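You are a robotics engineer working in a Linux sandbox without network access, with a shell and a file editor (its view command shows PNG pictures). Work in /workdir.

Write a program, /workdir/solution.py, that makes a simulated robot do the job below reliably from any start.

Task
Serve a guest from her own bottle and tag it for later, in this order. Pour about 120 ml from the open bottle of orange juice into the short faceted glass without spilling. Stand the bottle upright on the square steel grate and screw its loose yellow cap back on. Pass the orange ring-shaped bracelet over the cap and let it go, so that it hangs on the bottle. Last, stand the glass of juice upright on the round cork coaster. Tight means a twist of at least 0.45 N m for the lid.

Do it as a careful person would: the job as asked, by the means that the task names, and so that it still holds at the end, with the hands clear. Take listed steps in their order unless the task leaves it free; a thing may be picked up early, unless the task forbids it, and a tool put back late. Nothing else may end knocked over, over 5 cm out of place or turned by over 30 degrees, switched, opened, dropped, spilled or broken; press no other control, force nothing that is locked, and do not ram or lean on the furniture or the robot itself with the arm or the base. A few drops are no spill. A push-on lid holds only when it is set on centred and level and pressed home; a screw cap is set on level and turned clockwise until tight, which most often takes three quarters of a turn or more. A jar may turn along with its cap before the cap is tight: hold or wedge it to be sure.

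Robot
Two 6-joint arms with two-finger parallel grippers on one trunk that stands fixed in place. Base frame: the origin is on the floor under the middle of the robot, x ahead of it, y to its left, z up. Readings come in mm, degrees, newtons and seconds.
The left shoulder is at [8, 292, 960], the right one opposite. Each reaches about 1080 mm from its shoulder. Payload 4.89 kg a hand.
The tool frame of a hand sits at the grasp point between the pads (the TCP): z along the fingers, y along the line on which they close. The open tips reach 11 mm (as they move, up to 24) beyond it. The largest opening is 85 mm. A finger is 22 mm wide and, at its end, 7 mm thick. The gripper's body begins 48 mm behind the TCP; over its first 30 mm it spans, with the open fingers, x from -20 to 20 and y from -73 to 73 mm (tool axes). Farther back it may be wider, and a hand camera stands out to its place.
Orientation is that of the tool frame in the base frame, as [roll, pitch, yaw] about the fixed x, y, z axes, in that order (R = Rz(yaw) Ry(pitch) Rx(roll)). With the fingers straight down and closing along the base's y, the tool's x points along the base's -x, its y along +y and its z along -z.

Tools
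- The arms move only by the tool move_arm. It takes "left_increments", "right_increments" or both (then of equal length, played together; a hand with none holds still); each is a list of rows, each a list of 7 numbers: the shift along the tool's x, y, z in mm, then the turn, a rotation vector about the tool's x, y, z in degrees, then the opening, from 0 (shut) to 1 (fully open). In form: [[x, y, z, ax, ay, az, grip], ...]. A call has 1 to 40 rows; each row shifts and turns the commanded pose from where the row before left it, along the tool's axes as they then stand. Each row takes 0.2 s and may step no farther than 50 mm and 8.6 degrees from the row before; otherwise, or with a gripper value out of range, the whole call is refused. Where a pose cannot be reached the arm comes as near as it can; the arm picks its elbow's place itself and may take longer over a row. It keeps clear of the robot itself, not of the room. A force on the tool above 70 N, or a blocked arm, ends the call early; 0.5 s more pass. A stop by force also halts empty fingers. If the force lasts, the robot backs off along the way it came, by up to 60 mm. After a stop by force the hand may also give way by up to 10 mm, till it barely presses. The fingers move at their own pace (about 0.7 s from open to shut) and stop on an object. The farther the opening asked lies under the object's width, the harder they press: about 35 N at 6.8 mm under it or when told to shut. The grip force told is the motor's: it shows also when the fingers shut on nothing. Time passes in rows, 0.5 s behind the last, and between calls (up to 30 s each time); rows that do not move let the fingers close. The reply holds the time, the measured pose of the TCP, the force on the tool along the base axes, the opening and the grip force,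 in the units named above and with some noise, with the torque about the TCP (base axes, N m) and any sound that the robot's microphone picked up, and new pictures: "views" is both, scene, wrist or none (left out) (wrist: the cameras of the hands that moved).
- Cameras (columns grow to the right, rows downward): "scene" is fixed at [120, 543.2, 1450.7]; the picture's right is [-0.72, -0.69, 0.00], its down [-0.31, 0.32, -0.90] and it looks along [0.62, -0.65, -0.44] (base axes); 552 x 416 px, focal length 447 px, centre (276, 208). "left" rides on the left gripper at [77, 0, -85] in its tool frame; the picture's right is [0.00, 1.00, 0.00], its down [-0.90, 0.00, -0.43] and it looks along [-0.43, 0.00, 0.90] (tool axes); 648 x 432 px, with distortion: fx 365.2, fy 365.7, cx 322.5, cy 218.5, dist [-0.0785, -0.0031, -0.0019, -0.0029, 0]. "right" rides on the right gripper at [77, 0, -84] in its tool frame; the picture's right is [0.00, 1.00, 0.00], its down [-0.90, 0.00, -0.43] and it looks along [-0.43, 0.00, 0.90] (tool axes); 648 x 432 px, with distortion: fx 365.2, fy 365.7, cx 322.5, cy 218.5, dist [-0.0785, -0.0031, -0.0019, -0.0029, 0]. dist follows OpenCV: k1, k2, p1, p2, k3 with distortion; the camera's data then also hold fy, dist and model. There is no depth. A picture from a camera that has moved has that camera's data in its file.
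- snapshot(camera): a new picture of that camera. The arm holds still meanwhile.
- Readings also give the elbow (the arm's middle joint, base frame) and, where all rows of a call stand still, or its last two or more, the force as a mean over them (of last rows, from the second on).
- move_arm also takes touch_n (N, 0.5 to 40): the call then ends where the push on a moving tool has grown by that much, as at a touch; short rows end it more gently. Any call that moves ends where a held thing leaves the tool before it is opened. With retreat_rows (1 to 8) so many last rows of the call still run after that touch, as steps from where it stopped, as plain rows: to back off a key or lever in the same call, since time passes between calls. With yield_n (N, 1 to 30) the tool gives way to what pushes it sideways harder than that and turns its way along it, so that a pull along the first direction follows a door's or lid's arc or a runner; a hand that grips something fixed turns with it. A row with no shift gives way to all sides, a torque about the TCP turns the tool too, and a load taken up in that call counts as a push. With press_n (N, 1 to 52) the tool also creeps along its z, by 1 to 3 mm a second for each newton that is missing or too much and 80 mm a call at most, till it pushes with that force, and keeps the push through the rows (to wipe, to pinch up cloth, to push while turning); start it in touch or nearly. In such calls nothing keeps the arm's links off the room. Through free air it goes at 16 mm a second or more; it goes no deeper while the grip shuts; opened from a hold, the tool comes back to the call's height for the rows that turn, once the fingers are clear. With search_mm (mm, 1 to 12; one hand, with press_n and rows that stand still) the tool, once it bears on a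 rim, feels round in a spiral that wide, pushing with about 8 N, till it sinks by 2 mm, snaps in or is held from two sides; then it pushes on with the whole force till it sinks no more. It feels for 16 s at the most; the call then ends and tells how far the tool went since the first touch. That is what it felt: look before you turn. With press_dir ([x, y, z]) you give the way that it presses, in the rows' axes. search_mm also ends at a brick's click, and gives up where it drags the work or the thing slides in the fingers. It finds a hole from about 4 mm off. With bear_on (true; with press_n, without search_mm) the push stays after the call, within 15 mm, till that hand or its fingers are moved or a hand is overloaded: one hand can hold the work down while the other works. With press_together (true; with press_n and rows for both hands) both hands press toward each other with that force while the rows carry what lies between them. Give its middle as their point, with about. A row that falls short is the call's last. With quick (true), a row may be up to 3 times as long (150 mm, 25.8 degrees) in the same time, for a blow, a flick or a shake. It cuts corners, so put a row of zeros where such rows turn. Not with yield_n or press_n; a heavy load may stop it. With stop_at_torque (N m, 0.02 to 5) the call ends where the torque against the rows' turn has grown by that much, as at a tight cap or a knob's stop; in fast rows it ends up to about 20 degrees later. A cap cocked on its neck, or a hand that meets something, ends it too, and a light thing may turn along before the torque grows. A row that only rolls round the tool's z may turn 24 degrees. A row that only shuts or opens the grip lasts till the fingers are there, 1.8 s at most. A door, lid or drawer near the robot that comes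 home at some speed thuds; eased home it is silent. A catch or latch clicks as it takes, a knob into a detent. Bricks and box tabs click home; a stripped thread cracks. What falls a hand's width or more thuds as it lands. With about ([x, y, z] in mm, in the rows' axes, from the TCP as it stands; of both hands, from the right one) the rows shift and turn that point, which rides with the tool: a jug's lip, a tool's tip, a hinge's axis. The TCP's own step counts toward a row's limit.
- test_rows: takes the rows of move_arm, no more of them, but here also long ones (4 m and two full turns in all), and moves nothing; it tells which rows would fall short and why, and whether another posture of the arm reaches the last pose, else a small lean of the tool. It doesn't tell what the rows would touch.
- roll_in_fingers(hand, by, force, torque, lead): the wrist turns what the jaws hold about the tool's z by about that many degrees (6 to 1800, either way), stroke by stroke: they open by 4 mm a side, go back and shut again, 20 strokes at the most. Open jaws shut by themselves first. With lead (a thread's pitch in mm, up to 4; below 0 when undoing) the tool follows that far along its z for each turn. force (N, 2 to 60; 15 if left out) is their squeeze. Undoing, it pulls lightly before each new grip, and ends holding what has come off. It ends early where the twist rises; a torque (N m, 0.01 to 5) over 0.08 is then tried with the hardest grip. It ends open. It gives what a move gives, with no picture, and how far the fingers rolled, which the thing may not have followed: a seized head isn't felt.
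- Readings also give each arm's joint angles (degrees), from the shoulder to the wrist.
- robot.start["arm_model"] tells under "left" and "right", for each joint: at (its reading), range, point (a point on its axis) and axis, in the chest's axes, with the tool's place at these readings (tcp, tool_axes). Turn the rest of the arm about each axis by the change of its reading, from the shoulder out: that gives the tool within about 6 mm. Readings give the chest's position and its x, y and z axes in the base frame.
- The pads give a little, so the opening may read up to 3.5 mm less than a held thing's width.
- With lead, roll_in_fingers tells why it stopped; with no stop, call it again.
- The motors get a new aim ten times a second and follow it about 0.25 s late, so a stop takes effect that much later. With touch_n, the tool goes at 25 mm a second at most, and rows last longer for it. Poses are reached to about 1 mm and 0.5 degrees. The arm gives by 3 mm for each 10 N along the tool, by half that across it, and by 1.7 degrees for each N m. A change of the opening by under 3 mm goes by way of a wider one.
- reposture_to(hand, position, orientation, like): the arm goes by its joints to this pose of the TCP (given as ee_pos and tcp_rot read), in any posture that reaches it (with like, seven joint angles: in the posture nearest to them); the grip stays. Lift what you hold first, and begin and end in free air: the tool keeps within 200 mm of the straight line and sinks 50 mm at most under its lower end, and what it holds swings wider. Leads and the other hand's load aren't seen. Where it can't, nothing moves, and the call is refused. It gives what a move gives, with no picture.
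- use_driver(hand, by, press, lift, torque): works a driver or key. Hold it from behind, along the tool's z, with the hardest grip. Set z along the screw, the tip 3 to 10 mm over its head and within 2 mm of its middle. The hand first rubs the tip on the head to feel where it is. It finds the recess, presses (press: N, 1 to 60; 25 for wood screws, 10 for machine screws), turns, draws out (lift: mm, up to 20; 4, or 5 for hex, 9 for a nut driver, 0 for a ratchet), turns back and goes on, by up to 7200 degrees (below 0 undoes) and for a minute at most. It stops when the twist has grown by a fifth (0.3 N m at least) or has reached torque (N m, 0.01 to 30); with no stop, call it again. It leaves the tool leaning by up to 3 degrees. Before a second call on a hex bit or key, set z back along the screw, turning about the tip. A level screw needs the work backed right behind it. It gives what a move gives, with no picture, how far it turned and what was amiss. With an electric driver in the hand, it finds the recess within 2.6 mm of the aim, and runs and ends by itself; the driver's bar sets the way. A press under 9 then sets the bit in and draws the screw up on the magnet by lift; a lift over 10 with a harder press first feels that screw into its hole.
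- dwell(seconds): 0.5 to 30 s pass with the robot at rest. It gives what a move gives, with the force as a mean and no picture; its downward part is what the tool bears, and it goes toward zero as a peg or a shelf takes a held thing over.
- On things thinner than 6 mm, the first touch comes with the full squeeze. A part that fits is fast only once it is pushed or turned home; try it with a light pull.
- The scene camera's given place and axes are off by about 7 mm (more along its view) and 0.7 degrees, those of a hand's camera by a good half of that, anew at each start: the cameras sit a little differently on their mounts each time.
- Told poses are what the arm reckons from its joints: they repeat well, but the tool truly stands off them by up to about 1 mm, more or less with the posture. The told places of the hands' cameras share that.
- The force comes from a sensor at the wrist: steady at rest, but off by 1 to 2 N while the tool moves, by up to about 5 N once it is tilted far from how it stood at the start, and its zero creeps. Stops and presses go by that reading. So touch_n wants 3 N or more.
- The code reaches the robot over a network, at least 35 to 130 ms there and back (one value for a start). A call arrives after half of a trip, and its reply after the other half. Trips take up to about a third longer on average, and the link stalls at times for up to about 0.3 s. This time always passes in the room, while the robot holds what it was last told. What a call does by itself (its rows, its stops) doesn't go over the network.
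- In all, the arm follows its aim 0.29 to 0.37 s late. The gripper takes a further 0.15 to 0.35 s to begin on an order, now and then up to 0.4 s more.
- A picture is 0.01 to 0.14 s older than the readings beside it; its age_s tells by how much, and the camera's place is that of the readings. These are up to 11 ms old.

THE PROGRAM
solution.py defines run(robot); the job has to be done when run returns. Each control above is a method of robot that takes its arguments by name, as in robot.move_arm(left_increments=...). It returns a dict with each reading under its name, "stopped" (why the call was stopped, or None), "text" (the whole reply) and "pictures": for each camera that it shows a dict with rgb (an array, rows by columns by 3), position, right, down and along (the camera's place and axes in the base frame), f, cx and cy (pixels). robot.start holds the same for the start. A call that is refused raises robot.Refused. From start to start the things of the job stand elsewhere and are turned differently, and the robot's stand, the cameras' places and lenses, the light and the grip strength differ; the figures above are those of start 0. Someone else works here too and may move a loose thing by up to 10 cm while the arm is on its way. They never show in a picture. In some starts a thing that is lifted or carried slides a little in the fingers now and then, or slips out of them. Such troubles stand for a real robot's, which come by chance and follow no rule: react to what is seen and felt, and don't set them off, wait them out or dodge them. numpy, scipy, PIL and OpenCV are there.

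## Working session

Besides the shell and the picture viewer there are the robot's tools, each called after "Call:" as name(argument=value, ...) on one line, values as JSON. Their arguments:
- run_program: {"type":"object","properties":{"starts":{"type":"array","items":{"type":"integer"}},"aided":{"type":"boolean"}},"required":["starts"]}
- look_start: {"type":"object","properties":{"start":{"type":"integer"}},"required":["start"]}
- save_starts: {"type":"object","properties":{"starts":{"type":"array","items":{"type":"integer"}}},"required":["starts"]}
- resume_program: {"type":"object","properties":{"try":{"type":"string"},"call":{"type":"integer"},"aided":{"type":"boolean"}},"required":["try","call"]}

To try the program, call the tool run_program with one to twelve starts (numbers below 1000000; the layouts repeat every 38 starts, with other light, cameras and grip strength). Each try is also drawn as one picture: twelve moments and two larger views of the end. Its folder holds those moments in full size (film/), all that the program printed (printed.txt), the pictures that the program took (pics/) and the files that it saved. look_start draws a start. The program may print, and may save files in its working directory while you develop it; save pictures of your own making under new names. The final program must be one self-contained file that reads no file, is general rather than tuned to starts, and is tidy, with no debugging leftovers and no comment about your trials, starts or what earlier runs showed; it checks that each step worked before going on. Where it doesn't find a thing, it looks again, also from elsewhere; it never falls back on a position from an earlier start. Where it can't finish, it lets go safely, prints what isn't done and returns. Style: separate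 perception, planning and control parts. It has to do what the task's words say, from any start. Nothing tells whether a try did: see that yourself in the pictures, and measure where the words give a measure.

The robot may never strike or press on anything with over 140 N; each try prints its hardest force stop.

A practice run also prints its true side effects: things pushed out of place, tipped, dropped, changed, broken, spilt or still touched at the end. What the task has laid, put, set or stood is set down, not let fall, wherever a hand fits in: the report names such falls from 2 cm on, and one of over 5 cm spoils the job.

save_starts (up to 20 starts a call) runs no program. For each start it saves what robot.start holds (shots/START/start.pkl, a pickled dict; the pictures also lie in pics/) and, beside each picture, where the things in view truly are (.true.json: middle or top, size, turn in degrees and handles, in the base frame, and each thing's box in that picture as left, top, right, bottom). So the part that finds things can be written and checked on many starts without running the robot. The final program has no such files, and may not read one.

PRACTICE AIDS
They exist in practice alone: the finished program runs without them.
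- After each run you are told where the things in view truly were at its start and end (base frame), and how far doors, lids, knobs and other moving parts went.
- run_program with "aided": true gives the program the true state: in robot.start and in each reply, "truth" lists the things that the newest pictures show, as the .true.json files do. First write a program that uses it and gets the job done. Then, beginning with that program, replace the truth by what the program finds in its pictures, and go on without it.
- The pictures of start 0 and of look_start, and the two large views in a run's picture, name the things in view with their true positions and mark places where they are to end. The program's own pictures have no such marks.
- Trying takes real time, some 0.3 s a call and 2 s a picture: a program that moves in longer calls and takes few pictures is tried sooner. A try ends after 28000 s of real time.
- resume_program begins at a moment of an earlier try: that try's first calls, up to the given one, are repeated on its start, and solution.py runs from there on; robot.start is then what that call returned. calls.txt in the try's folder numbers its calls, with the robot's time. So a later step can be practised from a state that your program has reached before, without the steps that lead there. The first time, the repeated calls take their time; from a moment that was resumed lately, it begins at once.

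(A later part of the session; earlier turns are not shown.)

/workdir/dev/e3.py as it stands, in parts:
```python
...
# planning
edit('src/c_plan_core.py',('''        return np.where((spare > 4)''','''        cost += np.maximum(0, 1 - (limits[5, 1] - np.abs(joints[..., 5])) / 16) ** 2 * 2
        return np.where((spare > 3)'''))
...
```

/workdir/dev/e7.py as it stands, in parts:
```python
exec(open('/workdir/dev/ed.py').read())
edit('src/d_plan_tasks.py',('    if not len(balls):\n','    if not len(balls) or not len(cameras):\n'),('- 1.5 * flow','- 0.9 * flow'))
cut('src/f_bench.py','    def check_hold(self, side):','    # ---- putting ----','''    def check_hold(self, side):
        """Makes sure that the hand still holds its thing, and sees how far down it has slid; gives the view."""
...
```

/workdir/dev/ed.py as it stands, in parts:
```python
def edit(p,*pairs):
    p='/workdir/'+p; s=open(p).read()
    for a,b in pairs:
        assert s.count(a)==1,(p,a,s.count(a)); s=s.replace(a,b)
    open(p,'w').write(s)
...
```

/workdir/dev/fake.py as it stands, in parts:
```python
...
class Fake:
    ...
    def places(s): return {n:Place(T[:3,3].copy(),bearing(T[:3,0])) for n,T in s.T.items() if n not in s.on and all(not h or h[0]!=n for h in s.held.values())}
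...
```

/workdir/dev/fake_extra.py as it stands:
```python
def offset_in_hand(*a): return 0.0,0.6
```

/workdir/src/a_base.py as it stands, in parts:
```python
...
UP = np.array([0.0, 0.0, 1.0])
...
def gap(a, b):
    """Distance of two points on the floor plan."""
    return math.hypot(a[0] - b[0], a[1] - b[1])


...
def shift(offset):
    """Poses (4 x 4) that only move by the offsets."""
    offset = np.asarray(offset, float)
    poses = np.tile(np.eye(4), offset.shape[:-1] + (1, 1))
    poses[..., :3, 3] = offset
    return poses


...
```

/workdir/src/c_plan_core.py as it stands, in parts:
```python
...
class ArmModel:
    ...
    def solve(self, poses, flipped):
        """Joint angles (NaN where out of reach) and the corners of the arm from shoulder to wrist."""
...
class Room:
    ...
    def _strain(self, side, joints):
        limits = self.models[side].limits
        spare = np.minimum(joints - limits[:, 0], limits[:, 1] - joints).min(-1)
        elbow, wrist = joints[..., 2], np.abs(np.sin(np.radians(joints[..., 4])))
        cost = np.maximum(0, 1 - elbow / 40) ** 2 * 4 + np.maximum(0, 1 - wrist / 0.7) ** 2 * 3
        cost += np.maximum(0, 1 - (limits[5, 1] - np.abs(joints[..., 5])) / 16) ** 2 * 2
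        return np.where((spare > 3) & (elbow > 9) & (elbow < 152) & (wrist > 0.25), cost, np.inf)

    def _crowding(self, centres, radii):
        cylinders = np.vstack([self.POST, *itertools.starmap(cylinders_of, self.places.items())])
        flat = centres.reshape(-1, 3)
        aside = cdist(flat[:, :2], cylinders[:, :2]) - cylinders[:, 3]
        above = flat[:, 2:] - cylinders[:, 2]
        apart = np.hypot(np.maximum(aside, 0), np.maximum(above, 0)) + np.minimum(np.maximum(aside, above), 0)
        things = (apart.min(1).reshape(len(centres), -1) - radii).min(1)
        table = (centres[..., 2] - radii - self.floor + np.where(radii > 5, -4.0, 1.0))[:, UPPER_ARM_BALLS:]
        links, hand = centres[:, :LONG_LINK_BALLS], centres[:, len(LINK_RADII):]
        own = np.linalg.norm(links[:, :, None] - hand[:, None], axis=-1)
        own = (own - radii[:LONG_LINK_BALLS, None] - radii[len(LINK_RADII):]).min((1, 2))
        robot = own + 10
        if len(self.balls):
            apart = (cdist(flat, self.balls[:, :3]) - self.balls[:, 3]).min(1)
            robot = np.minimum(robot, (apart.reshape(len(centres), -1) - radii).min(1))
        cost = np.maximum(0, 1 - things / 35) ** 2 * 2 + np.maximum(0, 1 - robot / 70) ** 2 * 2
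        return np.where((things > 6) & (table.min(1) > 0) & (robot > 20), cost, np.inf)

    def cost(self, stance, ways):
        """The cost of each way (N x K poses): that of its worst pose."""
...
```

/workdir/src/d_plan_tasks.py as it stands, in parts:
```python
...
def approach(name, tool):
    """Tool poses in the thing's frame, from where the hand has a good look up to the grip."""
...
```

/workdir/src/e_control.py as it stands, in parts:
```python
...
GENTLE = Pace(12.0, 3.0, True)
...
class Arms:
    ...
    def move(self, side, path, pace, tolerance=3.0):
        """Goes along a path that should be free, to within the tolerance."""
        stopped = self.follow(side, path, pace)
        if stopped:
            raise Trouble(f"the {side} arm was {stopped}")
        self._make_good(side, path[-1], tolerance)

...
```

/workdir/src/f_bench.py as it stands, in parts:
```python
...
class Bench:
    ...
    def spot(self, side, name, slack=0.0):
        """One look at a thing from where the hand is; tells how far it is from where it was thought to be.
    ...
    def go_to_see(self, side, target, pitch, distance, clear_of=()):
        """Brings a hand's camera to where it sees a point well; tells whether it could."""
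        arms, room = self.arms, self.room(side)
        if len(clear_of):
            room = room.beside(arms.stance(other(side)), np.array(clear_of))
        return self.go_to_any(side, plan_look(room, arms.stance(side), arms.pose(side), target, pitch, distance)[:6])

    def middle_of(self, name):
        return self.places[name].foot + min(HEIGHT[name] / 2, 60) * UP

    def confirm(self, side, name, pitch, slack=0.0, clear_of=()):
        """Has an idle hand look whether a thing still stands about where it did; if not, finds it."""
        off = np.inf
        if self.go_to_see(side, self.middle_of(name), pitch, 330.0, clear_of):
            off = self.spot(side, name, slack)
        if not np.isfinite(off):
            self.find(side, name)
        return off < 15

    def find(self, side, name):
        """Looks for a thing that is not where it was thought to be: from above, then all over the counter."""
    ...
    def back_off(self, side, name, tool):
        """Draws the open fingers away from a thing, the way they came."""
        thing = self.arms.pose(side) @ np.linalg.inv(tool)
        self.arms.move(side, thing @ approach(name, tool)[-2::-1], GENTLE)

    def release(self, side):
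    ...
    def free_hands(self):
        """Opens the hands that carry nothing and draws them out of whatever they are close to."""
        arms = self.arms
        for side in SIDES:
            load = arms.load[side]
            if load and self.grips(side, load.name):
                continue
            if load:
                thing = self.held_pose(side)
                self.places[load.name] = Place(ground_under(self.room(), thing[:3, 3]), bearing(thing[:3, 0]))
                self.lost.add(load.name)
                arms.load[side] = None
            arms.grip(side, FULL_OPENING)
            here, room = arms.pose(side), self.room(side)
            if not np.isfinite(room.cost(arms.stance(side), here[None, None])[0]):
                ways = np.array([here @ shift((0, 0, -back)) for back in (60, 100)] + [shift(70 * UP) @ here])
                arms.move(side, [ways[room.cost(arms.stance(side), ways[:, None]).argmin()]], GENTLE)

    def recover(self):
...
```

```bash
cd /workdir; cat src/b_see_core.py src/b_see_things.py
```

```text
# ======================================================================================
# Perception
# ======================================================================================

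EDGE_FLOOR = 20.0                   # the squared strength, in units of the grain, at which an edge half counts


def smooth(image, sigma):
    return cv2.GaussianBlur(image, (0, 0), sigma)


def seen_mean(values, least_share=0.5):
    """The mean over the last axis of what was in view; NaN where too little was."""
    seen = np.isfinite(values)
    count = seen.sum(-1)
    mean = np.where(seen, values, 0).sum(-1) / np.maximum(count, 1)
    return np.where(count >= max(1, least_share * values.shape[-1]), mean, np.nan)


def lookup(image, u, v):
    """The image's values at columns u and rows v; NaN outside it."""
    maps = [np.resize(np.asarray(m, np.float32), (u.size // 1024 + 1, 1024)) for m in (u, v)]
    values = cv2.remap(image, *maps, cv2.INTER_LINEAR, borderMode=cv2.BORDER_CONSTANT, borderValue=(np.nan,) * 4)
    return values.reshape(-1, *image.shape[2:])[:u.size].reshape(u.shape + image.shape[2:])


def grid(steps, reach):
    """All offsets of up to `reach` steps each way along each axis."""
    return np.array(list(itertools.product(range(-reach, reach + 1), repeat=len(steps)))) * steps


def climb(score, start, steps, scales, reach=3):
    """Maximises score(parameters, scale) on ever finer grids; gives the best parameters and score."""
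    best, value = np.asarray(start, float), np.nan
    for scale in scales:
        for _ in range(3):
            offsets = grid(np.asarray(steps, float) * scale, reach)
            values = np.nan_to_num(score(best + offsets, scale), nan=-np.inf)
            if not np.isfinite(values.max()):
                return best, -np.inf
            i = values.argmax()
            best, value = best + offsets[i], values[i]
            if np.all(np.abs(offsets[i]) <= np.abs(offsets).max(0) * 0.99):
                break
    return best, value


def hull_pixels(view, points):
    return cv2.convexHull(np.column_stack(view.project(points)).round().astype(np.int32))


def finger_blocks(opening):
    """Corners, in the tool frame, of blocks that enclose the fingers."""
    tip, half = tip_reach(opening), opening / 2
    parts = [(11, (0, 8), (0, -38)), (12, (7, 15), (-8, -40)), (20, (-8, 36), (-40, -62))]
    return [np.array([(a, sign * (half + y), tip + z) for a in (-x, x) for y in ys for z in zs])
            for sign in (-1, 1) for x, ys, zs in parts]


def told_mount(picture, tool):
    """The told pose of a hand's camera in the frame of its tool."""
    camera = shift(picture["position"])
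    axes = np.column_stack([picture["right"], picture["down"], picture["along"]])
    camera[:3, :3] = Rotation.from_matrix(axes).as_matrix()
    return np.linalg.inv(tool) @ camera


class View:
    """A picture of a hand's camera, to be sampled at points of the room."""

    def __init__(self, picture, tool, opening, mount):
        self.rgb = np.asarray(picture["rgb"], np.float32)
        self.tool, self.opening = tool, opening
        self.focal = float(picture["f"]), float(picture.get("fy", picture["f"]))
        self.centre = float(picture["cx"]), float(picture["cy"])
        self.distortion = [float(k) for k in picture.get("dist", np.zeros(5))]
        self.features, self.layers, self.hidden = {}, {}, np.zeros(self.rgb.shape[:2], np.uint8)
        self.mounted(mount)

    def mounted(self, mount):
        """Places the camera on the tool, and hides the hand's own fingers."""
        self.camera = self.tool @ mount
        self.eye = self.camera[:3, 3]
        return self.hide(transform(self.tool, block) for block in finger_blocks(self.opening))

    def hide(self, solids):
        """Leaves out what the solids, each given by points on its outside, cover in the picture."""
        mask = np.zeros_like(self.hidden)
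        for points in solids:
            if ((points - self.eye) @ self.camera[:3, 2]).min() > 1:
                cv2.fillConvexPoly(mask, hull_pixels(self, points), 1)
        self.hidden, self.layers = self.hidden | cv2.dilate(mask, np.ones((7, 7), np.uint8)), {}
        return self

    def without(self, solids):
        return copy.copy(self).hide(solids)

    def pixels(self, local):
        """Columns and rows of points given in the camera's frame."""
        local = np.asarray(local, np.float32)
        depth = np.maximum(local[..., 2], 1.0)
        x, y = np.clip(local[..., 0] / depth, -3, 3), np.clip(local[..., 1] / depth, -3, 3)
        k1, k2, p1, p2, k3 = self.distortion
        r2 = np.minimum(x * x + y * y, 2.0)
        gain = 1 + r2 * (k1 + r2 * (k2 + r2 * k3))
        u = (x * gain + 2 * p1 * x * y + p2 * (r2 + 2 * x * x)) * self.focal[0] + self.centre[0]
        v = (y * gain + 2 * p2 * x * y + p1 * (r2 + 2 * y * y)) * self.focal[1] + self.centre[1]
        return np.where(local[..., 2] > 1, u, -10), v

    def project(self, points):
        return self.pixels((points - self.eye) @ self.camera[:3, :3])

    def shows(self, points, border=0):
        u, v = self.project(points)
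        return (u > border) & (u < self.rgb.shape[1] - border) & (v > border) & (v < self.rgb.shape[0] - border)

    def pixel_size(self, points):
        return np.linalg.norm(points - self.eye, axis=-1) / self.focal[0]

    def layer(self, feature, blur=0.0):
        """A feature of the picture, blurred by so many pixels; NaN where it is hidden."""
        if feature not in self.features:
            self.features[feature] = feature(self.rgb).astype(np.float32)
        if (feature, blur) not in self.layers:
            image = self.features[feature].copy()
            image[self.hidden > 0] = 0
            if blur:
                weight = smooth(1 - self.hidden.astype(np.float32), blur)
                image = (smooth(image, blur).T / np.maximum(weight, 0.01).T).T.copy()
            image[self.hidden > 0] = np.nan
            self.layers[feature, blur] = image
        return self.layers[feature, blur]

    def sample(self, feature, points, blur=0.0):
        return lookup(self.layer(feature, blur), *self.project(points))

    def trace(self, curves):
        """The pieces of curves (N x M x 3) in the picture: middles, unit steps to their right, lengths."""
        u, v = self.project(curves)
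        du, dv = np.diff(u), np.diff(v)
        length = np.maximum(np.hypot(du, dv), 1e-3)
        return u[:, 1:] - du / 2, v[:, 1:] - dv / 2, -dv / length, du / length, length

    def alignment(self, parts, blur=0.0):
        """How well edges of any kind run along every part of an outline; NaN if about half is out of view."""
        seen = whole = logarithm = 0.0
        for curves in parts:
            u, v, du, dv, length = self.trace(curves)
            edges = lookup(self.layer(edge_field, blur), u, v)
            along = edges[..., 0] * (du * du - dv * dv) + edges[..., 1] * 2 * du * dv
            visible = dot(np.isfinite(along), length)
            mean = dot(np.nan_to_num(along / (0.7 + np.abs(along))), length) / np.maximum(visible, 1e-3)
            logarithm += visible * np.log(np.maximum(mean, 0) + 0.04)
            seen, whole = seen + visible, whole + length.sum(1)
        score = (np.exp(logarithm / np.maximum(seen, 1e-3)) - 0.04) * np.sqrt(seen / whole)
        return np.where(seen > 0.5 * whole, score, np.nan)

    def contrast(self, feature, curves, reach):
        """How much higher a feature is so many pixels to the left of each piece of the curves than to its right."""
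        u, v, du, dv, _ = self.trace(curves)
        left, right = (lookup(self.layer(feature), u + way * du, v + way * dv) for way in (-reach, reach))
        return left - right


def pad_edges():
    """Points on the outline of the open finger pads in the tool frame, and their outward normals."""
    tip, half = 10.8, FULL_OPENING / 2
    edges = [((11, half + 1.5, tip), (11, half + 6.5, tip), (0.5, 0, 1), 8),
             ((9, half, tip), (-7, half, tip), (0, -1, 0), 8),
             ((-11, half, tip - 5), (-11, half, tip - 30), (0, -1, 0), 10)]
    points = np.vstack([np.linspace(a, b, count) for a, b, _, count in edges])
    normals = np.vstack([np.tile(unit(normal), (count, 1)) for _, _, normal, count in edges])
    return np.vstack([points, points * [1, -1, 1]]), np.vstack([normals, normals * [1, -1, 1]])


def mount_from_pads(views, told):
    """How a camera really sits on its tool, from where it sees the open finger pads."""
    grey = smooth(np.median([view.rgb.mean(2) for view in views], axis=0).astype(np.float32), 0.7)
    points, normals = pad_edges()

    def mounts(errors):
        return told @ shift(errors[..., :3]) @ spin(UP, errors[..., 3])

    def score(errors, scale):
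        seen = np.linalg.inv(mounts(errors))
        dark, light = (lookup(grey, *views[0].pixels(transform(seen, points + way * max(scale, 0.3) * normals)))
                       for way in (-1, 1))
        return seen_mean((light - dark) / (light + dark + 10 if scale > 0.5 else 100))

    coarse = np.insert(grid((1.5, 1.5, 2.0), 7), 3, 0.0, axis=1)
    start = coarse[np.nanargmax(score(coarse, 1.5))]
    return mounts(climb(score, start, (1, 1, 1.5, 0.7), (0.6, 0.25, 0.1, 0.04), 2)[0])


# ---- what is looked for in a picture ----

def warmth(rgb):
    """High on orange, yellow and cork, low on the counter under any light."""
    red, _, blue = cv2.split(smooth(rgb, 0.7))
    return (red - blue) / (red + blue + 20)


def red_light(rgb):
    return np.log(smooth(rgb[..., 0], 0.7) + 10)


def fine_detail(rgb):
    grey = np.log(rgb.mean(2) + 10)
    return smooth(grey, 1.0) - smooth(grey, 4.0)


def edge_field(rgb):
    """Edges of colour, faint ones as well as strong ones, as vectors at twice their normal's angle."""
    image = np.log(smooth(rgb, 1.0) + 12)
    dx, dy = cv2.Sobel(image, -1, 1, 0), cv2.Sobel(image, -1, 0, 1)
    grain = dx[::3, ::3][(rgb[::3, ::3].min(2) > 25) & (rgb[::3, ::3].max(2) < 250)]
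    whiten = np.eye(3)
    for _ in range(3):
        size = np.linalg.norm(grain @ whiten, axis=1)
        quiet = grain[size <= np.quantile(size, 0.7)]
        spread, axes = np.linalg.eigh(quiet.T @ quiet / len(quiet) + 1e-5 * np.eye(3))
        whiten = (axes / np.sqrt(spread)).astype(np.float32)
    dx, dy = dx @ whiten, dy @ whiten
    xx, yy, xy = dot(dx, dx), dot(dy, dy), dot(dx, dy)
    return np.dstack([xx - yy, 2 * xy]) / (smooth(xx + yy, 3.0) + EDGE_FLOOR)[..., None]


# ---- how the things look ----

GLASS_FLOOR = 10.0                  # height of the bottom inside the glass
LABEL_TOP = 132.0
BOTTLE_ORDER = 1.42                 # how square the bottle is; see surface()


def surface(places, angles, radii, heights, order=2.0):
    """Points on upright bodies (N x 4: foot and yaw) where their walls face the given angles.

    Their section is a circle, or with an order under 2 a square with rounded corners.
    """
    if order == 2.0:
        outward = direction(angles)
    else:
        facing = direction(angles - places[:, 3:])
        powers = np.abs(facing) ** (order - 1)
        local = np.sign(facing) * powers / dot(powers, np.abs(facing))[..., None] ** (1 - 1 / order)
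        outward = local[..., :1] * direction(places[:, 3:]) + local[..., 1:2] * direction(places[:, 3:] + 90)
    return places[:, None, :3] + np.asarray(radii)[..., None] * outward + np.asarray(heights)[..., None] * UP


def arc(eye, places, radius, height, first, last, count, order=2.0):
    """Level arcs, counter-clockwise; the angles count from the side that faces the camera."""
    angles = bearing(eye - places[:, :3])[:, None] + np.linspace(first, last, count)
    return surface(places, angles, radius, height, order)


def silhouette(eye, places, profile, count, order=2.0):
    """The outline of upright bodies with a profile of (radius, height), counter-clockwise as seen.

    It comes in two parts: down the left flank, round the foot and up the right; and round the top.
    """
    radii, heights = np.array(profile, float).T
    to_eye = eye - places[:, :3]
    lean = radii + np.gradient(radii, heights) * (to_eye[:, 2:] - heights)
    flank = np.degrees(np.arccos(np.clip(lean / np.hypot(to_eye[:, :1], to_eye[:, 1:2]), -0.99, 0.99)))
    sweep, facing = np.linspace(-1, 1, count + 2), bearing(to_eye)[:, None]
    rings = [*range(len(radii))[::-1], *[0] * count, *range(len(radii))]
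    lower = facing + np.hstack([-flank[:, ::-1], flank[:, :1] * sweep[1:-1], flank])
    upper = facing + 180 + (180 - flank[:, -1:]) * sweep
    return [surface(places, lower, radii[rings], heights[rings], order),
            surface(places, upper, radii[-1], heights[-1], order)]


def inner_radius(height):
    """Of the glass, at a height over its foot."""
    return np.interp(height, (GLASS_FLOOR, 56, 62, 90), (26.8, 33.7, 38.5, 39.3))


def juice_volume(level):
    heights = np.linspace(GLASS_FLOOR, max(level, GLASS_FLOOR), 50)
    return math.pi * np.mean(inner_radius(heights) ** 2) * (heights[-1] - GLASS_FLOOR) / 1000


def juice_curves(eye, places, level):
    return silhouette(eye, places, [(inner_radius(z), z) for z in np.linspace(GLASS_FLOOR, level, 6)], 12)


def rim_curves(eye, places):
    return [arc(eye, places, 40.5, 89.5, 75, 285, 15), arc(eye, places, 40.5, 89.5, -75, 75, 11)]


def glass_curves(eye, places):
    cone = [(28.3 + 0.15 * z, z) for z in range(1, 56, 9)]
    return silhouette(eye, places, cone, 10)[:1] + rim_curves(eye, places)


def served_glass_curves(eye, places):
    return juice_curves(eye, places, 50.0)[:1] + rim_curves(eye, places)


def bottle_curves(eye, places):
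    body = [(36.0, 3)] + [(37.2, z) for z in range(15, 130, 14)]
    label_top = arc(eye, places, 37.2, LABEL_TOP, -75, 75, 16, BOTTLE_ORDER)
    return silhouette(eye, places, body, 13, BOTTLE_ORDER)[:1] + [label_top]


def coaster_curves(eye, places):
    return silhouette(eye, places, [(RADIUS["coaster"], 0.5), (RADIUS["coaster"], HEIGHT["coaster"])], 12)


def cap_curves(eye, places):
    side = silhouette(eye, places, [(20.1, 0.4), (20.1, 13.3)], 16)[0]
    return [side, arc(eye, places, 19.1, 15.0, 110, 250, 15), arc(eye, places, 19.6, 14.4, -60, 60, 9)]


def ring_curves(eye, places):
    hole = [arc(eye, places, 29.0, 13.5, -55, 55, 7), arc(eye, places, 29.0, 0.5, 125, 235, 7)]
    return silhouette(eye, places, [(32.0, 0.5), (32.0, 13.5)], 12) + hole


def grate_curves(eye, places):
    """Lines along its bars."""
    poses, span = frame(places[:, :3], places[:, 3]), np.linspace(-GRATE_SIDE / 2, GRATE_SIDE / 2, 9)
    return [transform(poses, np.array([(x, 0.93 * y, HEIGHT["grate"]) for x in span])) for y in span[::2]]


# How a thing is known in a picture: the curves that its edges run along; arcs (radius, height,
# half their angle) on which it is warm in colour and beside it; the step of the search; the
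# yaws that look different; the finest blur that its edges are matched at; the least score.
Look = namedtuple("Look", "curves warm cold step yaws finest least")
LOOKS = {
    "bottle": Look(bottle_curves, (38, 9, 50), (62, 0, 60), 8.0, (0, 30, 60), 0.0, 0.3),
    "grate": Look(grate_curves, None, None, 22.0, range(0, 180, 20), 6.0, 0.3),
    "coaster": Look(coaster_curves, (36, 6, 160), (66, 0, 160), 8.0, (0,), 0.0, 0.3),
    "cap": Look(cap_curves, (11, 15, 160), (36, 7, 160), 6.0, (0,), 0.0, 0.3),
    "ring": Look(ring_curves, (30.5, 7, 160), (12, 7, 160), 6.0, (0,), 0.0, 0.3),
    "glass": Look(glass_curves, None, None, 6.0, (0,), 0.0, 0.17),
    "served glass": Look(served_glass_curves, (26, 25, 50), (55, 0, 90), 6.0, (0,), 0.0, 0.2),
}


def match(name, view, places, blur):
    """How well a view shows the thing at each of the places, with edges blurred by so many mm; NaN if it can't tell."""
    look, scores = LOOKS[name], np.full(len(places), np.nan)
    inside = view.shows(places[:, :3] + 20 * UP, -60)
    if not inside.any():
        return scores
    places = places[inside]
    blur = round(2 * max(blur, look.finest) / np.median(view.pixel_size(places[:, :3]))) / 2
    scores[inside] = view.alignment(look.curves(view.eye, places), blur)
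    if look.warm:
        warm, cold = (seen_mean(view.sample(warmth, arc(view.eye, places, radius, height, -half, half, 7)), 0.2)
                      for radius, height, half in (look.warm, look.cold))
        scores[inside] *= np.clip(np.nan_to_num(warm - cold, nan=0.05) / 0.08, 0, 1)
    return scores


def joint_match(name, views, places, blur):
    """The mean match of the views that can tell, counting for less the fewer of them there are."""
    scores = np.array([match(name, view, places, blur) for view in views])
    return np.nansum(scores, 0) / (np.isfinite(scores).sum(0) + 1) * (2 if len(views) == 1 else 1)


def refine(name, views, place):
    """The nearest place at which the views agree best with the thing's look, and its score."""
    turns = len(LOOKS[name].yaws) > 1

    def places(parameters):
        x, y, yaw = parameters.T if turns else (*parameters.T, 0 * parameters[:, 0])
        return np.column_stack([x, y, np.full(len(x), place.foot[2]), yaw])

    start = [*place.foot[:2], place.yaw][:2 + turns]
    best, score = climb(lambda parameters, blur: joint_match(name, views, places(parameters), blur),
                        start, (0.7, 0.7, 2.0)[:len(start)], (3.0, 1.5, 0.7, 0.3))
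    return Place(np.array([*best[:2], place.foot[2]]), best[2] if turns else place.yaw), score


def search(name, views, low, high, height=TABLE):
    """The best place of a thing between two corners of the floor plan, and its score."""
    look = LOOKS[name]
    xs, ys = (np.arange(a, b + look.step, look.step) for a, b in zip(low, high))
    places = np.array(np.meshgrid(xs, ys, [height], look.yaws)).reshape(4, -1).T
    scores, found = joint_match(name, views, places, look.step / 2), []
    for _ in range(3):
        best = places[scores.argmax()]
        found.append(refine(name, views, Place(best[:3], best[3])))
        scores[np.linalg.norm(places[:, :2] - best[:2], axis=1) < 25] = -np.inf
    return max(found, key=lambda candidate: candidate[1])


def locate(name, view, known, reach):
    """Where one view shows a thing that is at its known place or within reach of it; or None."""
    stayed = refine(name, [view], known)
    moved = search(name, [view], known.foot[:2] - reach, known.foot[:2] + reach, known.foot[2])
    place, score = moved if moved[1] > 1.1 * stayed[1] else stayed
    return place if score >= LOOKS[name].least else None


def looks_the_same(before, after, name, foot):
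    """Whether two views from one pose show the same round a flat thing, as far as both of them see it."""
    points = foot + np.insert(grid((2.0, 2.0), int(0.45 * RADIUS[name]) + 4), 2, HEIGHT[name], axis=1)
    a, b = (view.sample(fine_detail, points) for view in (before, after))
    seen = np.isfinite(a + b)
    return seen.mean() < 0.15 or np.corrcoef(a[seen], b[seen])[0, 1] > 0.45


def chip_yaw(views, foot):
    """The side of the bracelet on which its black chip sits."""
    angles, dark = np.arange(0.0, 360.0, 5.0), []
    for view in views:
        points = foot + 33 * direction(angles[:, None] + (-10, -5, 0, 5, 10)) + 11 * UP
        light = view.sample(red_light, points).mean(1)
        if np.isfinite(light).any():
            dark.append((np.nanmedian(light) - light) / view.pixel_size(foot))
    return angles[np.nansum(dark, 0).argmax()] if dark else 0.0


def level_places(spots, height):
    return np.column_stack([spots, np.tile((height, 0.0), (len(spots), 1))])


def find_collar(view, foot):
    """Where the yellow collar under the thread shows the bottle's foot to be; None if it isn't near there."""
    def score(spots, scale):
        places = level_places(spots, foot[2])
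        lower, upper = (view.contrast(warmth, arc(view.eye, places, radius, height, -95, 95, 25), 1.5 + scale)
                        for radius, height in ((20.4, 214.5), (18.7, 219.0)))
        lower, upper = (np.maximum(seen_mean(np.clip(edge, -0.25, 0.25)), 0) for edge in (lower, -upper))
        return np.sqrt(lower * upper)

    best, value = climb(score, foot[:2], (1.0, 1.0), (0.7, 0.15), 14)
    return np.append(best, foot[2]) if value > 0.06 else None


def offset_in_hand(name, view, thing, axis, span):
    """How far, within a span along one of its own axes, a held thing is seen to be from its supposed pose."""
    eye = transform(np.linalg.inv(thing), view.eye[None])[0]
    steps = np.arange(*span, 0.2)
    places = np.insert(steps[:, None] * axis, 3, 0.0, axis=1)
    if name == "bottle":
        label_top = transform(thing, arc(eye, places, 37.2, LABEL_TOP, -12, 12, 21, BOTTLE_ORDER))
        scores = seen_mean(np.clip(view.contrast(warmth, label_top, 3.0), -0.2, 0.2)) / 0.2
    else:
        scores = view.alignment([transform(thing, part) for part in LOOKS[name].curves(eye, places)], 1.0)
    scores = np.nan_to_num(scores)
    return np.average(steps, weights=np.maximum(scores - 0.9 * scores.max(), 1e-9)), scores.max()


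def juice_in_glass(view, foot):
    """How many ml a view from the side shows in the glass."""
    def outline_contrast(places, level, reach):
        lower, top = (view.contrast(warmth, part, reach) for part in juice_curves(view.eye, places, level))
        return seen_mean(np.clip(lower, -0.3, 0.3)), seen_mean(np.clip(top[:, 2:-2], -0.3, 0.3))

    def best_level(place, levels, reach):
        scores = np.nan_to_num([sum(outline_contrast(place, level, reach))[0] for level in levels])
        return levels[scores.argmax()], scores.max()

    place = level_places(foot[None, :2], foot[2])
    level, score = best_level(place, np.arange(GLASS_FLOOR + 1, 88.0, 1.0), 4.0)
    if score < 0.15:
        return 0.0
    best, _ = climb(lambda spots, scale: outline_contrast(level_places(spots, foot[2]), level, 1 + 2 * scale)[0],
                    foot[:2], (1.0, 1.0), (1.0, 0.3))
    levels = np.arange(max(level - 5, GLASS_FLOOR + 0.2), level + 5, 0.25)
    return juice_volume(best_level(level_places(best[None], foot[2]), levels, 1.5)[0])


def solid_of(name, pose):
    """Points whose hull encloses a thing."""
    if name == "grate":
        corners = np.array(list(itertools.product((-1, 1), (-1, 1), (0, 1))))
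        return transform(pose, corners * [GRATE_SIDE / 2 + 4, GRATE_SIDE / 2 + 4, HEIGHT[name]])
    rings = [(45, 0), (45, 160), (24, 238)] if name == "bottle" else [(RADIUS[name] + 3, z) for z in (0, HEIGHT[name])]
    return transform(pose, np.vstack([radius * direction(np.arange(0.0, 360, 20)) + z * UP for radius, z in rings]))
```

```bash
cd /workdir; cat dev/build.py dev/spy.py dev/trace.py dev/ed.py dev/t16.py dev/p.py; sed -n 1,83p dev/v.py
```

```text
import sys,glob
extra=sys.argv[1:]
parts=sorted(glob.glob('/workdir/src/*.py'))
s=''.join(open(p).read() for p in parts)+''.join(open(f'/workdir/dev/{e}.py').read() for e in extra)
open('/workdir/solution.py','w').write(s)
compile(s,'solution.py','exec'); print(len(s.splitlines()),'lines')


# ---- development only: records every call ----
import pickle as _pickle, sys as _sys, time as _time, traceback as _tb
np.set_printoptions(precision=1, suppress=True, linewidth=200)
LOG = []
TRUTH = {}
_KEY = {'bottle': 'bottle', 'glass': 'glass', 'grate': 'grate', 'bracelet': 'ring', 'coaster': 'coaster', 'lid': 'cap'}
def note(**kw):
    LOG.append(dict(call='note', **kw))
class Spy:
    def __init__(s, robot):
        s._r = robot; s.start = robot.start; s.Refused = robot.Refused
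        s._take('start', {}, robot.start)
    def _take(s, name, kw, r):
        tags = []; f = _sys._getframe(2)
        while f and len(tags) < 9:
            if f.f_code.co_name == 'run': break
            n = f.f_locals.get('name'); tags.append(f.f_code.co_name + (':' + n if isinstance(n, str) else '')); f = f.f_back
        truth = r.get('truth') or []
        truth = {_KEY.get(t['name'].split()[-1], t['name']): t for t in (truth['things'] if isinstance(truth, dict) else truth)}
        if r.get('pictures'): TRUTH.update(truth)
        rr = {k: v for k, v in r.items() if k not in ('pictures', 'truth')}
        pics = {c: {k: v for k, v in p.items() if k != 'rgb'} for c, p in (r.get('pictures') or {}).items()}
        LOG.append(dict(call=name, kw=kw, r=rr, pics=pics, truth=truth, tags=tags[::-1], wall=_time.time(), cpu=_time.process_time()))
    def __getattr__(s, name):
        def call(**kw):
            r = getattr(s._r, name)(**kw); s._take(name, kw, r); return r
        return call
_real_run = run
def run(robot):
    try:
        _real_run(Spy(robot))
    except Exception:
        print(_tb.format_exc())
    finally:
        _pickle.dump(LOG, open('log.pkl', 'wb'))
        calls = [e for e in LOG if e['call'] != 'note']
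        print('calls', len(calls), 'pics', sum(len(e['pics']) for e in calls), 'wall %.0f cpu %.0f' % (calls[-1]['wall'] - calls[0]['wall'], calls[-1]['cpu'] - calls[0]['cpu']), 'sim', [e['r']['time'] for e in calls if 'time' in e['r']][-1])

def _wrap(cls, meth, after):
    f = getattr(cls, meth)
    def g(self, *a, **k):
        r = f(self, *a, **k); after(self, r, *a, **k); return r
    setattr(cls, meth, g)
def _n(): return sum(e['call'] != 'note' for e in LOG) - 1
def _t(b): return '%4.0f #%d' % (b.arms.readings['time'], _n())
def _err(b, name):
    if name not in TRUTH or name not in b.places: return ''
    p, t = b.places[name], TRUTH[name]
    return 'err %s' % (p.foot[:2] - t['centre'][:2]) + (' yaw %.0f' % wrap(p.yaw - t['yaw'], 90) if name == 'bottle' else '') + (' TILT %s' % t['tilt'] if t.get('tilt', 0) > 2 else '')
def _spot(b, r, side, name, *a, **k):
    note(what='spot', name=name, place=tuple(b.places[name]), off=r, juice=b.juice, n=_n())
    print(_t(b), 'spot', side[0], name, 'off %.1f' % r, _err(b, name), 'MOVED?' if r > 12 else '')
_wrap(Bench, 'spot', _spot)
_wrap(Bench, 'search_counter', lambda b, r, name, views: print(_t(b), 'found', name, b.places[name].foot, _err(b, name)))
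_wrap(Bench, 'seize', lambda b, r, name, plan: print(_t(b), 'seized', name, r[0], 'dip %.0f' % math.degrees(math.asin(min(1, -r[1][2, 2]))), 'width', b.arms.width(r[0]), 'force', b.arms.readings[r[0] + '_grasp_force']))
def _hold(b, r, side):
    name = b.arms.load[side].name; note(what='hold', side=side, load=tuple(b.arms.load[side]), n=_n())
    t = LOG[-2]['truth'].get(name) if 'truth' in LOG[-2] else None
    if t:
        P = b.held_pose(side); d = np.array(t['centre']) - (P[:3, 3] + P[:3, 2] * t['size'][2] / 2); tilt = math.degrees(math.acos(np.clip(P[2, 2], -1, 1)))
        print(_t(b), 'hold', name, 'true-believed', d, 'tilt %s/%.0f' % (t['tilt'], tilt), 'SLID?' if np.linalg.norm(d) > 4 or abs(t['tilt'] - tilt) > 2.5 else '')
_wrap(Bench, 'check_hold', _hold)
_wrap(Bench, 'survey', lambda b, r: note(what='mounts', mounts=b.mounts))
_ps = pouring_step
def pouring_step(history, portion):
    r = _ps(history, portion); print(' %.1f:%.0f' % history[-1][1:], end='' if r is not None else '\n'); return r
_tip = Job.tip
def _weigh(j, side):
    j.arms.wait(1.5); j.arms.wait(5.0); return j.arms.force(side)[2]
def _tip2(j, side, plan):
    a = _weigh(j, side); _tip(j, side, plan); b = _weigh(j, side); print('POURED weight %.2f -> %.2f = %.0f g, seen %.0f ml' % (a, b, (b - a) / 9.81 * 1000, j.bench.juice))
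Job.tip = _tip2
_np = next_peck
def next_peck(misses):
    r = _np(misses); print('peck aim', r, 'after', np.array(misses[-1:])); return r
_rel = Bench.release
def _rel2(b, side):
    name = b.arms.load[side].name
    if name in SEAT and 'bottle' in b.places:
        P = b.held_pose(side); print(_t(b), 'release', name, 'at', P[:3, :3].T @ (P[:3, 3] - seat_of(b.room(), name)))
    _rel(b, side)
Bench.release = _rel2
def _true(name): return TRUTH[name]['centre'] + [TRUTH[name]['tilt']] if name in TRUTH else ''
_wrap(Job, 'centre_on_neck', lambda j, r, view: print(_t(j.bench), 'collar', _err(j.bench, 'bottle')))
_wrap(Job, 'centre_on_cap', lambda j, r, view, h: print(_t(j.bench), 'cap seen, off %.1f' % r, _err(j.bench, 'bottle'), _true('cap')))
_wrap(Arms, 'screw', lambda a, r, side, point, degrees, until=None: print('  screw %.0f%s tz %.2f z %.1f roll %.0f' % (degrees, ' STOP' if r else '', a.twist(side, point), a.pose(side)[2, 3], a.roll(side)), a.force(side)))
_lts = looks_the_same
def looks_the_same(*a):
    r = _lts(*a); print('same?', a[2], r, '' if r else 'MOVED?'); return r
def _step(f):
    def g(j):
        b = j.bench
        note(what='state', step=f.__name__, n=_n(), places={k: tuple(v) for k, v in b.places.items()}, mounts=dict(b.mounts), juice=b.juice,
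             load={k: v and tuple(v) for k, v in b.arms.load.items()}, command=dict(b.arms.command), achieved=set(j.achieved))
        print(_t(b), '=====', f.__name__, 'juice %.0f' % b.juice); return f(j)
    return g
for _m in ('pour', 'stand_bottle', 'set_cap_on', 'tighten_cap', 'hang_bracelet', 'serve_glass', 'leave'): setattr(Job, _m, _step(getattr(Job, _m)))
SETBACKS = 3
import io as _io, builtins as _bi
_OUT = _io.StringIO()
def print(*a, **k): _bi.print(*a, **k, file=_OUT)
_run2 = run
def run(robot):
    try: _run2(robot)
    finally:
        s = _OUT.getvalue(); open('trace.txt', 'w').write(s)
        _bi.print('\n'.join([l[:160] for l in s.splitlines() if any(w in l for w in ('Setback', 'Not done', 'While', 'MOVED', 'SLID', 'TILT', 'Error', 'File', 'calls', 'leave', 'POURED'))][-9:]))
def edit(p,*pairs):
    p='/workdir/'+p; s=open(p).read()
    for a,b in pairs:
        assert s.count(a)==1,(p,a,s.count(a)); s=s.replace(a,b)
    open(p,'w').write(s)
def cut(p,a,b,new):
    p='/workdir/'+p; s=open(p).read(); assert s.count(a)==1,(a,s.count(a)); i=s.index(a); j=s.index(b,i) if b else len(s)
    open(p,'w').write(s[:i]+new+s[j:])
exec(open('/workdir/dev/v.py').read())
run=sys.argv[1]; idx=[int(a) for a in sys.argv[2:]]
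ims=[]
for v in views(run):
    if v.e['n'] in idx:
        im=v.rgb.astype(np.uint8).copy(); cv2.putText(im,'#%d %s'%(v.e['n'],v.side),(3,15),0,0.5,(255,255,0)); ims.append(im)
show(tile(ims,2 if len(ims)<5 else 3))
exec(open('/workdir/dev/v.py').read())
for f in ('c_plan_core','d_plan_tasks'): exec(open(f'/workdir/src/{f}.py').read())
def state(run,i=-1):
    L=load(run); st=[e for e in L if e.get('what')=='state'][i]; r=[e for e in L if e.get('n')==st['n'] and e['call']!='note'][0]['last']
    M={a:ArmModel(L[0]['r'],a) for a in SIDES}; R=Room(M,{k:Place(*v) for k,v in st['places'].items()})
    S={a:Stance(a,r[a+'_joint angles'][5]<0,r[a+'_grip_width'],st['load'][a] and Load(*st['load'][a])) for a in SIDES}
    return st,R,S,{a:toolof(r,a) for a in SIDES}
import pickle,json,sys,glob,time,warnings
for f in ('a_base','b_see_core','b_see_things'): exec(open(f'/workdir/src/{f}.py').read())
np.set_printoptions(precision=2,suppress=True,linewidth=200)
def toolof(r,c):
    T=shift(r[c+'_ee_pos']); T[:3,:3]=Rotation.from_euler('xyz',r[c+'_tcp_rot'],degrees=True).as_matrix(); return T
def oldlog(run):
    out=[]
    for e in pickle.load(open(f'/workdir/runs/{run}/log.pkl','rb')):
        for c,p in e['r']['pictures'].items():
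            if c!='scene': out.append((c,p,toolof(e['last'],c),e['last'][c+'_grip_width'],e['tag']))
    return out
def upright(v,xy,z0,z1,half,k=4,img=None,foot=900):
    d=unit(np.r_[np.array(xy[:2])-v.eye[:2],0]); r=np.cross(d,UP)
    a,z=np.meshgrid(np.arange(-half,half,1/k),np.arange(z1,z0,-1/k))
    u,w=v.project(np.r_[xy[:2],foot]+a[...,None]*r+z[...,None]*UP)
    im=cv2.remap((v.rgb if img is None else img).astype(np.uint8),u.astype(np.float32),w.astype(np.float32),cv2.INTER_CUBIC)
    for zz in range(int(z0),int(z1)):
        if zz%10==0:
            y=int((z1-zz)*k); cv2.line(im,(0,y),(12,y),(255,255,255)); cv2.putText(im,str(zz),(14,y+3),0,0.35,(255,255,0))
    for aa in range(-half,half):
        if aa%10==0: x=int((aa+half)*k); cv2.line(im,(x,0),(x,10),(255,255,255)); cv2.line(im,(x,im.shape[0]-10),(x,im.shape[0]),(255,255,255))
    return im
def crop(v,centre,half_mm,size=400,img=None,pts=None,gain=1.0,label=None):
    u,w=v.project(np.asarray(centre,float)); h=half_mm/v.pixel_size(np.asarray(centre,float)); k=size/2/h
    A=np.array([[k,0,size/2-k*u],[0,k,size/2-k*w]],float)
    im=cv2.warpAffine(np.clip((v.rgb if img is None else img)*gain,0,255).astype(np.uint8),A,(size,size),flags=cv2.INTER_CUBIC)
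    if pts is not None:
        pu,pw=v.project(pts.reshape(-1,3))
        for a,b in zip(pu,pw):
            if np.isfinite(a+b): cv2.circle(im,(int((a*k+A[0,2])*16),int((b*k+A[1,2])*16)),14,(0,255,0),-1,cv2.LINE_AA,4)
    if label: cv2.putText(im,str(label),(3,12),0,0.4,(255,255,0))
    return im
def stretch(im,g=9):
    f=(im[...,0]+im[...,1])/2; f=f-cv2.GaussianBlur(f,(0,0),6); return np.repeat(np.clip(128+f*g,0,255)[...,None],3,2)
def hcat(ims):
    h=max(i.shape[0] for i in ims); return np.hstack([cv2.copyMakeBorder(i,0,h-i.shape[0],0,2,cv2.BORDER_CONSTANT) for i in ims])
def tile(ims,cols):
    rows=[hcat(ims[i:i+cols]) for i in range(0,len(ims),cols)]; w=max(r.shape[1] for r in rows)
    return np.vstack([cv2.copyMakeBorder(r,0,2,0,w-r.shape[1],cv2.BORDER_CONSTANT) for r in rows])
def show(im,name='m'): cv2.imwrite(f'/workdir/dev/{name}.png',np.ascontiguousarray(im[:,:,::-1]).astype(np.uint8))

_LOGS={}
def load(run):
    """calls of a run; each picture gets its file, tool pose and opening"""
    if run in _LOGS: return _LOGS[run]
    d=f'/workdir/runs/{run}'; L=pickle.load(open(d+'/log.pkl','rb'))
    files=[f for f in sorted(glob.glob(d+'/pics/*.png')) if not f.split('/')[-1].startswith('000_')]
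    last=None; T={}; k=0; n=-1
    for e in L:
        if e['call']=='note': continue
        n+=1; e['n']=n
        if 'left_ee_pos' in e['r']: last=e['r']
        e['last']=last
        if e['pics']: T={**T,**e['truth']}
        e['known']=T
        for c,p in sorted(e['pics'].items()):
            if e['call']=='start': p['file']=d+f'/pics/000_{c}.png'
            else: p['file']=files[k]; k+=1; assert p['file'].endswith(c+'.png'),(p['file'],c)
    _LOGS[run]=L; return L
def viewof(e,c=None,mount=None):
    c=c or next(iter(e['pics'])); p=dict(e['pics'][c]); p['rgb']=cv2.imread(p['file'])[:,:,::-1]; T=toolof(e['last'],c)
    v=View(p,T,e['last'][c+'_grip_width'],told_mount(p,T) if mount is None else mount); v.side=c; v.e=e; return v
def shots(run): return [e for e in load(run) if e['call']=='snapshot' and 'scene' not in e['pics']]
def feet(e):
    out={}
    for n,t in e['known'].items():
        if n in HEIGHT: out[n]=Place(np.array([*t['centre'][:2],t['foot_top_z'][0]]),t['yaw']+(90 if n=='ring' else 0))
    return out
def mounts(run):
    S=shots(run); out={}
    for c in SIDES:
        vs=[viewof(e) for e in S if c in e['pics'] and e['last'][c+'_grip_width']>84.5][:5]
        if vs: e=load(run)[0]; out[c]=mount_from_pads(vs,told_mount(e['pics'][c],toolof(e['r'],c)))
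    return out
def views(run):
    import os
    f=f'/workdir/runs/{run}/mounts2.pkl'
    if not os.path.exists(f): pickle.dump(mounts(run),open(f,'wb'))
    M=pickle.load(open(f,'rb'))
    return [viewof(e,None,M[next(iter(e['pics']))]) for e in shots(run)]
def visible(v,p,m=30):
    u,w=v.project(np.asarray(p,float)); return m<u<648-m and m<w<432-m and not v.hidden[int(w),int(u)]
def brightness(rgb): return np.log(smooth(rgb[..., 0] + rgb[..., 1], 0.6) + 20)
```

```bash
cd /workdir; cat > dev/e8.py <<'EOF'
exec(open('/workdir/dev/ed.py').read())
edit('src/c_plan_core.py',
('''    def _crowding(self''','''    def in_reach(self, stance, poses):
        return np.isfinite(self._strain(stance.side, self.models[stance.side].solve(poses, stance.flipped)[0]))

    def _crowding(self'''))
edit('src/f_bench.py',
('''        off = np.inf
        if self.go_to_see(side, self.middle_of(name), pitch, 330.0, clear_of):
            off = self.spot(side, name, slack)
        if not np.isfinite(off):
            self.find(side, name)
        return off < 15
''','''        known = self.places[name]
        in_view = any(self.go_to_see(side, self.middle_of(name), pitch, 330.0, poses) for poses in (clear_of, ()))
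        if not in_view or not np.isfinite(self.spot(side, name, slack)):
            self.find(side, name)
        return gap(self.places[name].foot, known.foot) < 15
'''),
('''        self.arms.move(side, thing @ approach(name, tool)[-2::-1], GENTLE)
''','''        first, *rest = thing @ approach(name, tool)[-2::-1]
        room, stance = self.room(), self.arms.stance(side)
        self.arms.move(side, [first, *itertools.takewhile(lambda pose: room.in_reach(stance, pose), rest)], GENTLE)
'''),
('''                ways = np.array([here @ shift((0, 0, -back)) for back in (60, 100)] + [shift(70 * UP) @ here])
                arms.move(side, [ways[room.cost(arms.stance(side), ways[:, None]).argmin()]], GENTLE)
''','''                ways = np.array([here @ shift((0, 0, -back)) for back in (60, 100, 30)] + [shift(70 * UP) @ here])
                ways = ways[room.in_reach(arms.stance(side), ways)]
                if len(ways):
                    arms.move(side, [ways[room.cost(arms.stance(side), ways[:, None]).argmin()]], GENTLE)
'''))
EOF
python dev/e8.py; (python dev/fake.py 0 0 0 5 10 14 18 & python dev/fake.py 0 0 0 34 37 13 19; wait) | cut -c1-300
```

```text
5 ok ml 121 t 330 calls 129 cpu 7  
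34 ok ml 121 t 315 calls 129 cpu 7  
10 ok ml 121 t 313 calls 126 cpu 7  
37 ok ml 121 t 307 calls 125 cpu 7  
14 ok ml 121 t 299 calls 120 cpu 6  
13 ok ml 121 t 303 calls 122 cpu 6  
18 ok ml 121 t 308 calls 127 cpu 6  
19 ok ml 121 t 318 calls 124 cpu 6  
```

```bash
cd /workdir; (python dev/fake.py 0 0 0 $(seq 0 18) > dev/f0.txt & python dev/fake.py 0 0 0 $(seq 19 37) > dev/f1.txt; wait); cat dev/f0.txt dev/f1.txt | grep -v "ok ml 12. t 3.. calls 1.. cpu [0-9]*  $" | cut -c1-250; tail -30 runs/010_start10/trace.txt 2>/dev/null || tail -30 runs/010_start10/printed.txt
```

```text
0 ok ml 121 t 296 calls 120 cpu 6  
14 ok ml 121 t 299 calls 120 cpu 6  
24 ok ml 121 t 294 calls 120 cpu 6  
26 ok ml 121 t 297 calls 120 cpu 6  
31 ok ml 121 t 297 calls 120 cpu 6  
32 ok ml 121 t 292 calls 120 cpu 5  
  132 #110 spot l bottle off 1.3 [721.3  39.8 914. ] err [0.3 0.8] yaw -4
  132 #110 put; juice 114
  132 #110 ===== screw_cap
  148 #116 spot l cap off 1.4 [ 500.4 -100.   900. ] err [-0.6 -0. ]
  152 #119 spot l cap off 0.7 [500.1 -99.5 900. ] err [-0.9  0.5]
  156 #121 took cap left dip 90 heading -50 cost 0.6 width 40.5
Traceback (most recent call last):
  File "solution.py", line 1694, in run
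    _real_run(Spy(robot))
    ~~~~~~~~~^^^^^^^^^^^^
  File "solution.py", line 1659, in run
    step(bench)
    ~~~~^^^^^^^
  File "solution.py", line 1728, in g
    print(_t(b), '=====', f.__name__); return f(b)
                                              ~^^^
  File "solution.py", line 1578, in screw_cap
    bench.park(side)
    ~~~~~~~~~~^^^^^^
  File "solution.py", line 1281, in park
    self.travel(side, rest)
    ~~~~~~~~~~~^^^^^^^^^^^^
  File "solution.py", line 1276, in travel
    arms.move(side, path, STEADY if arms.load[side] else BRISK)
    ~~~~~~~~~^^^^^^^^^^^^^^^^^^^^^^^^^^^^^^^^^^^^^^^^^^^^^^^^^^
  File "solution.py", line 1221, in move
    raise Trouble(f"the {side} arm was {stopped}")
<run_path>.Trouble: the left arm was stopped in row 16 (left hand): the held thing left the tool; the commanded pose is now the measured one

calls 125 pics 54 wall 830 cpu 14 sim 161.7
```

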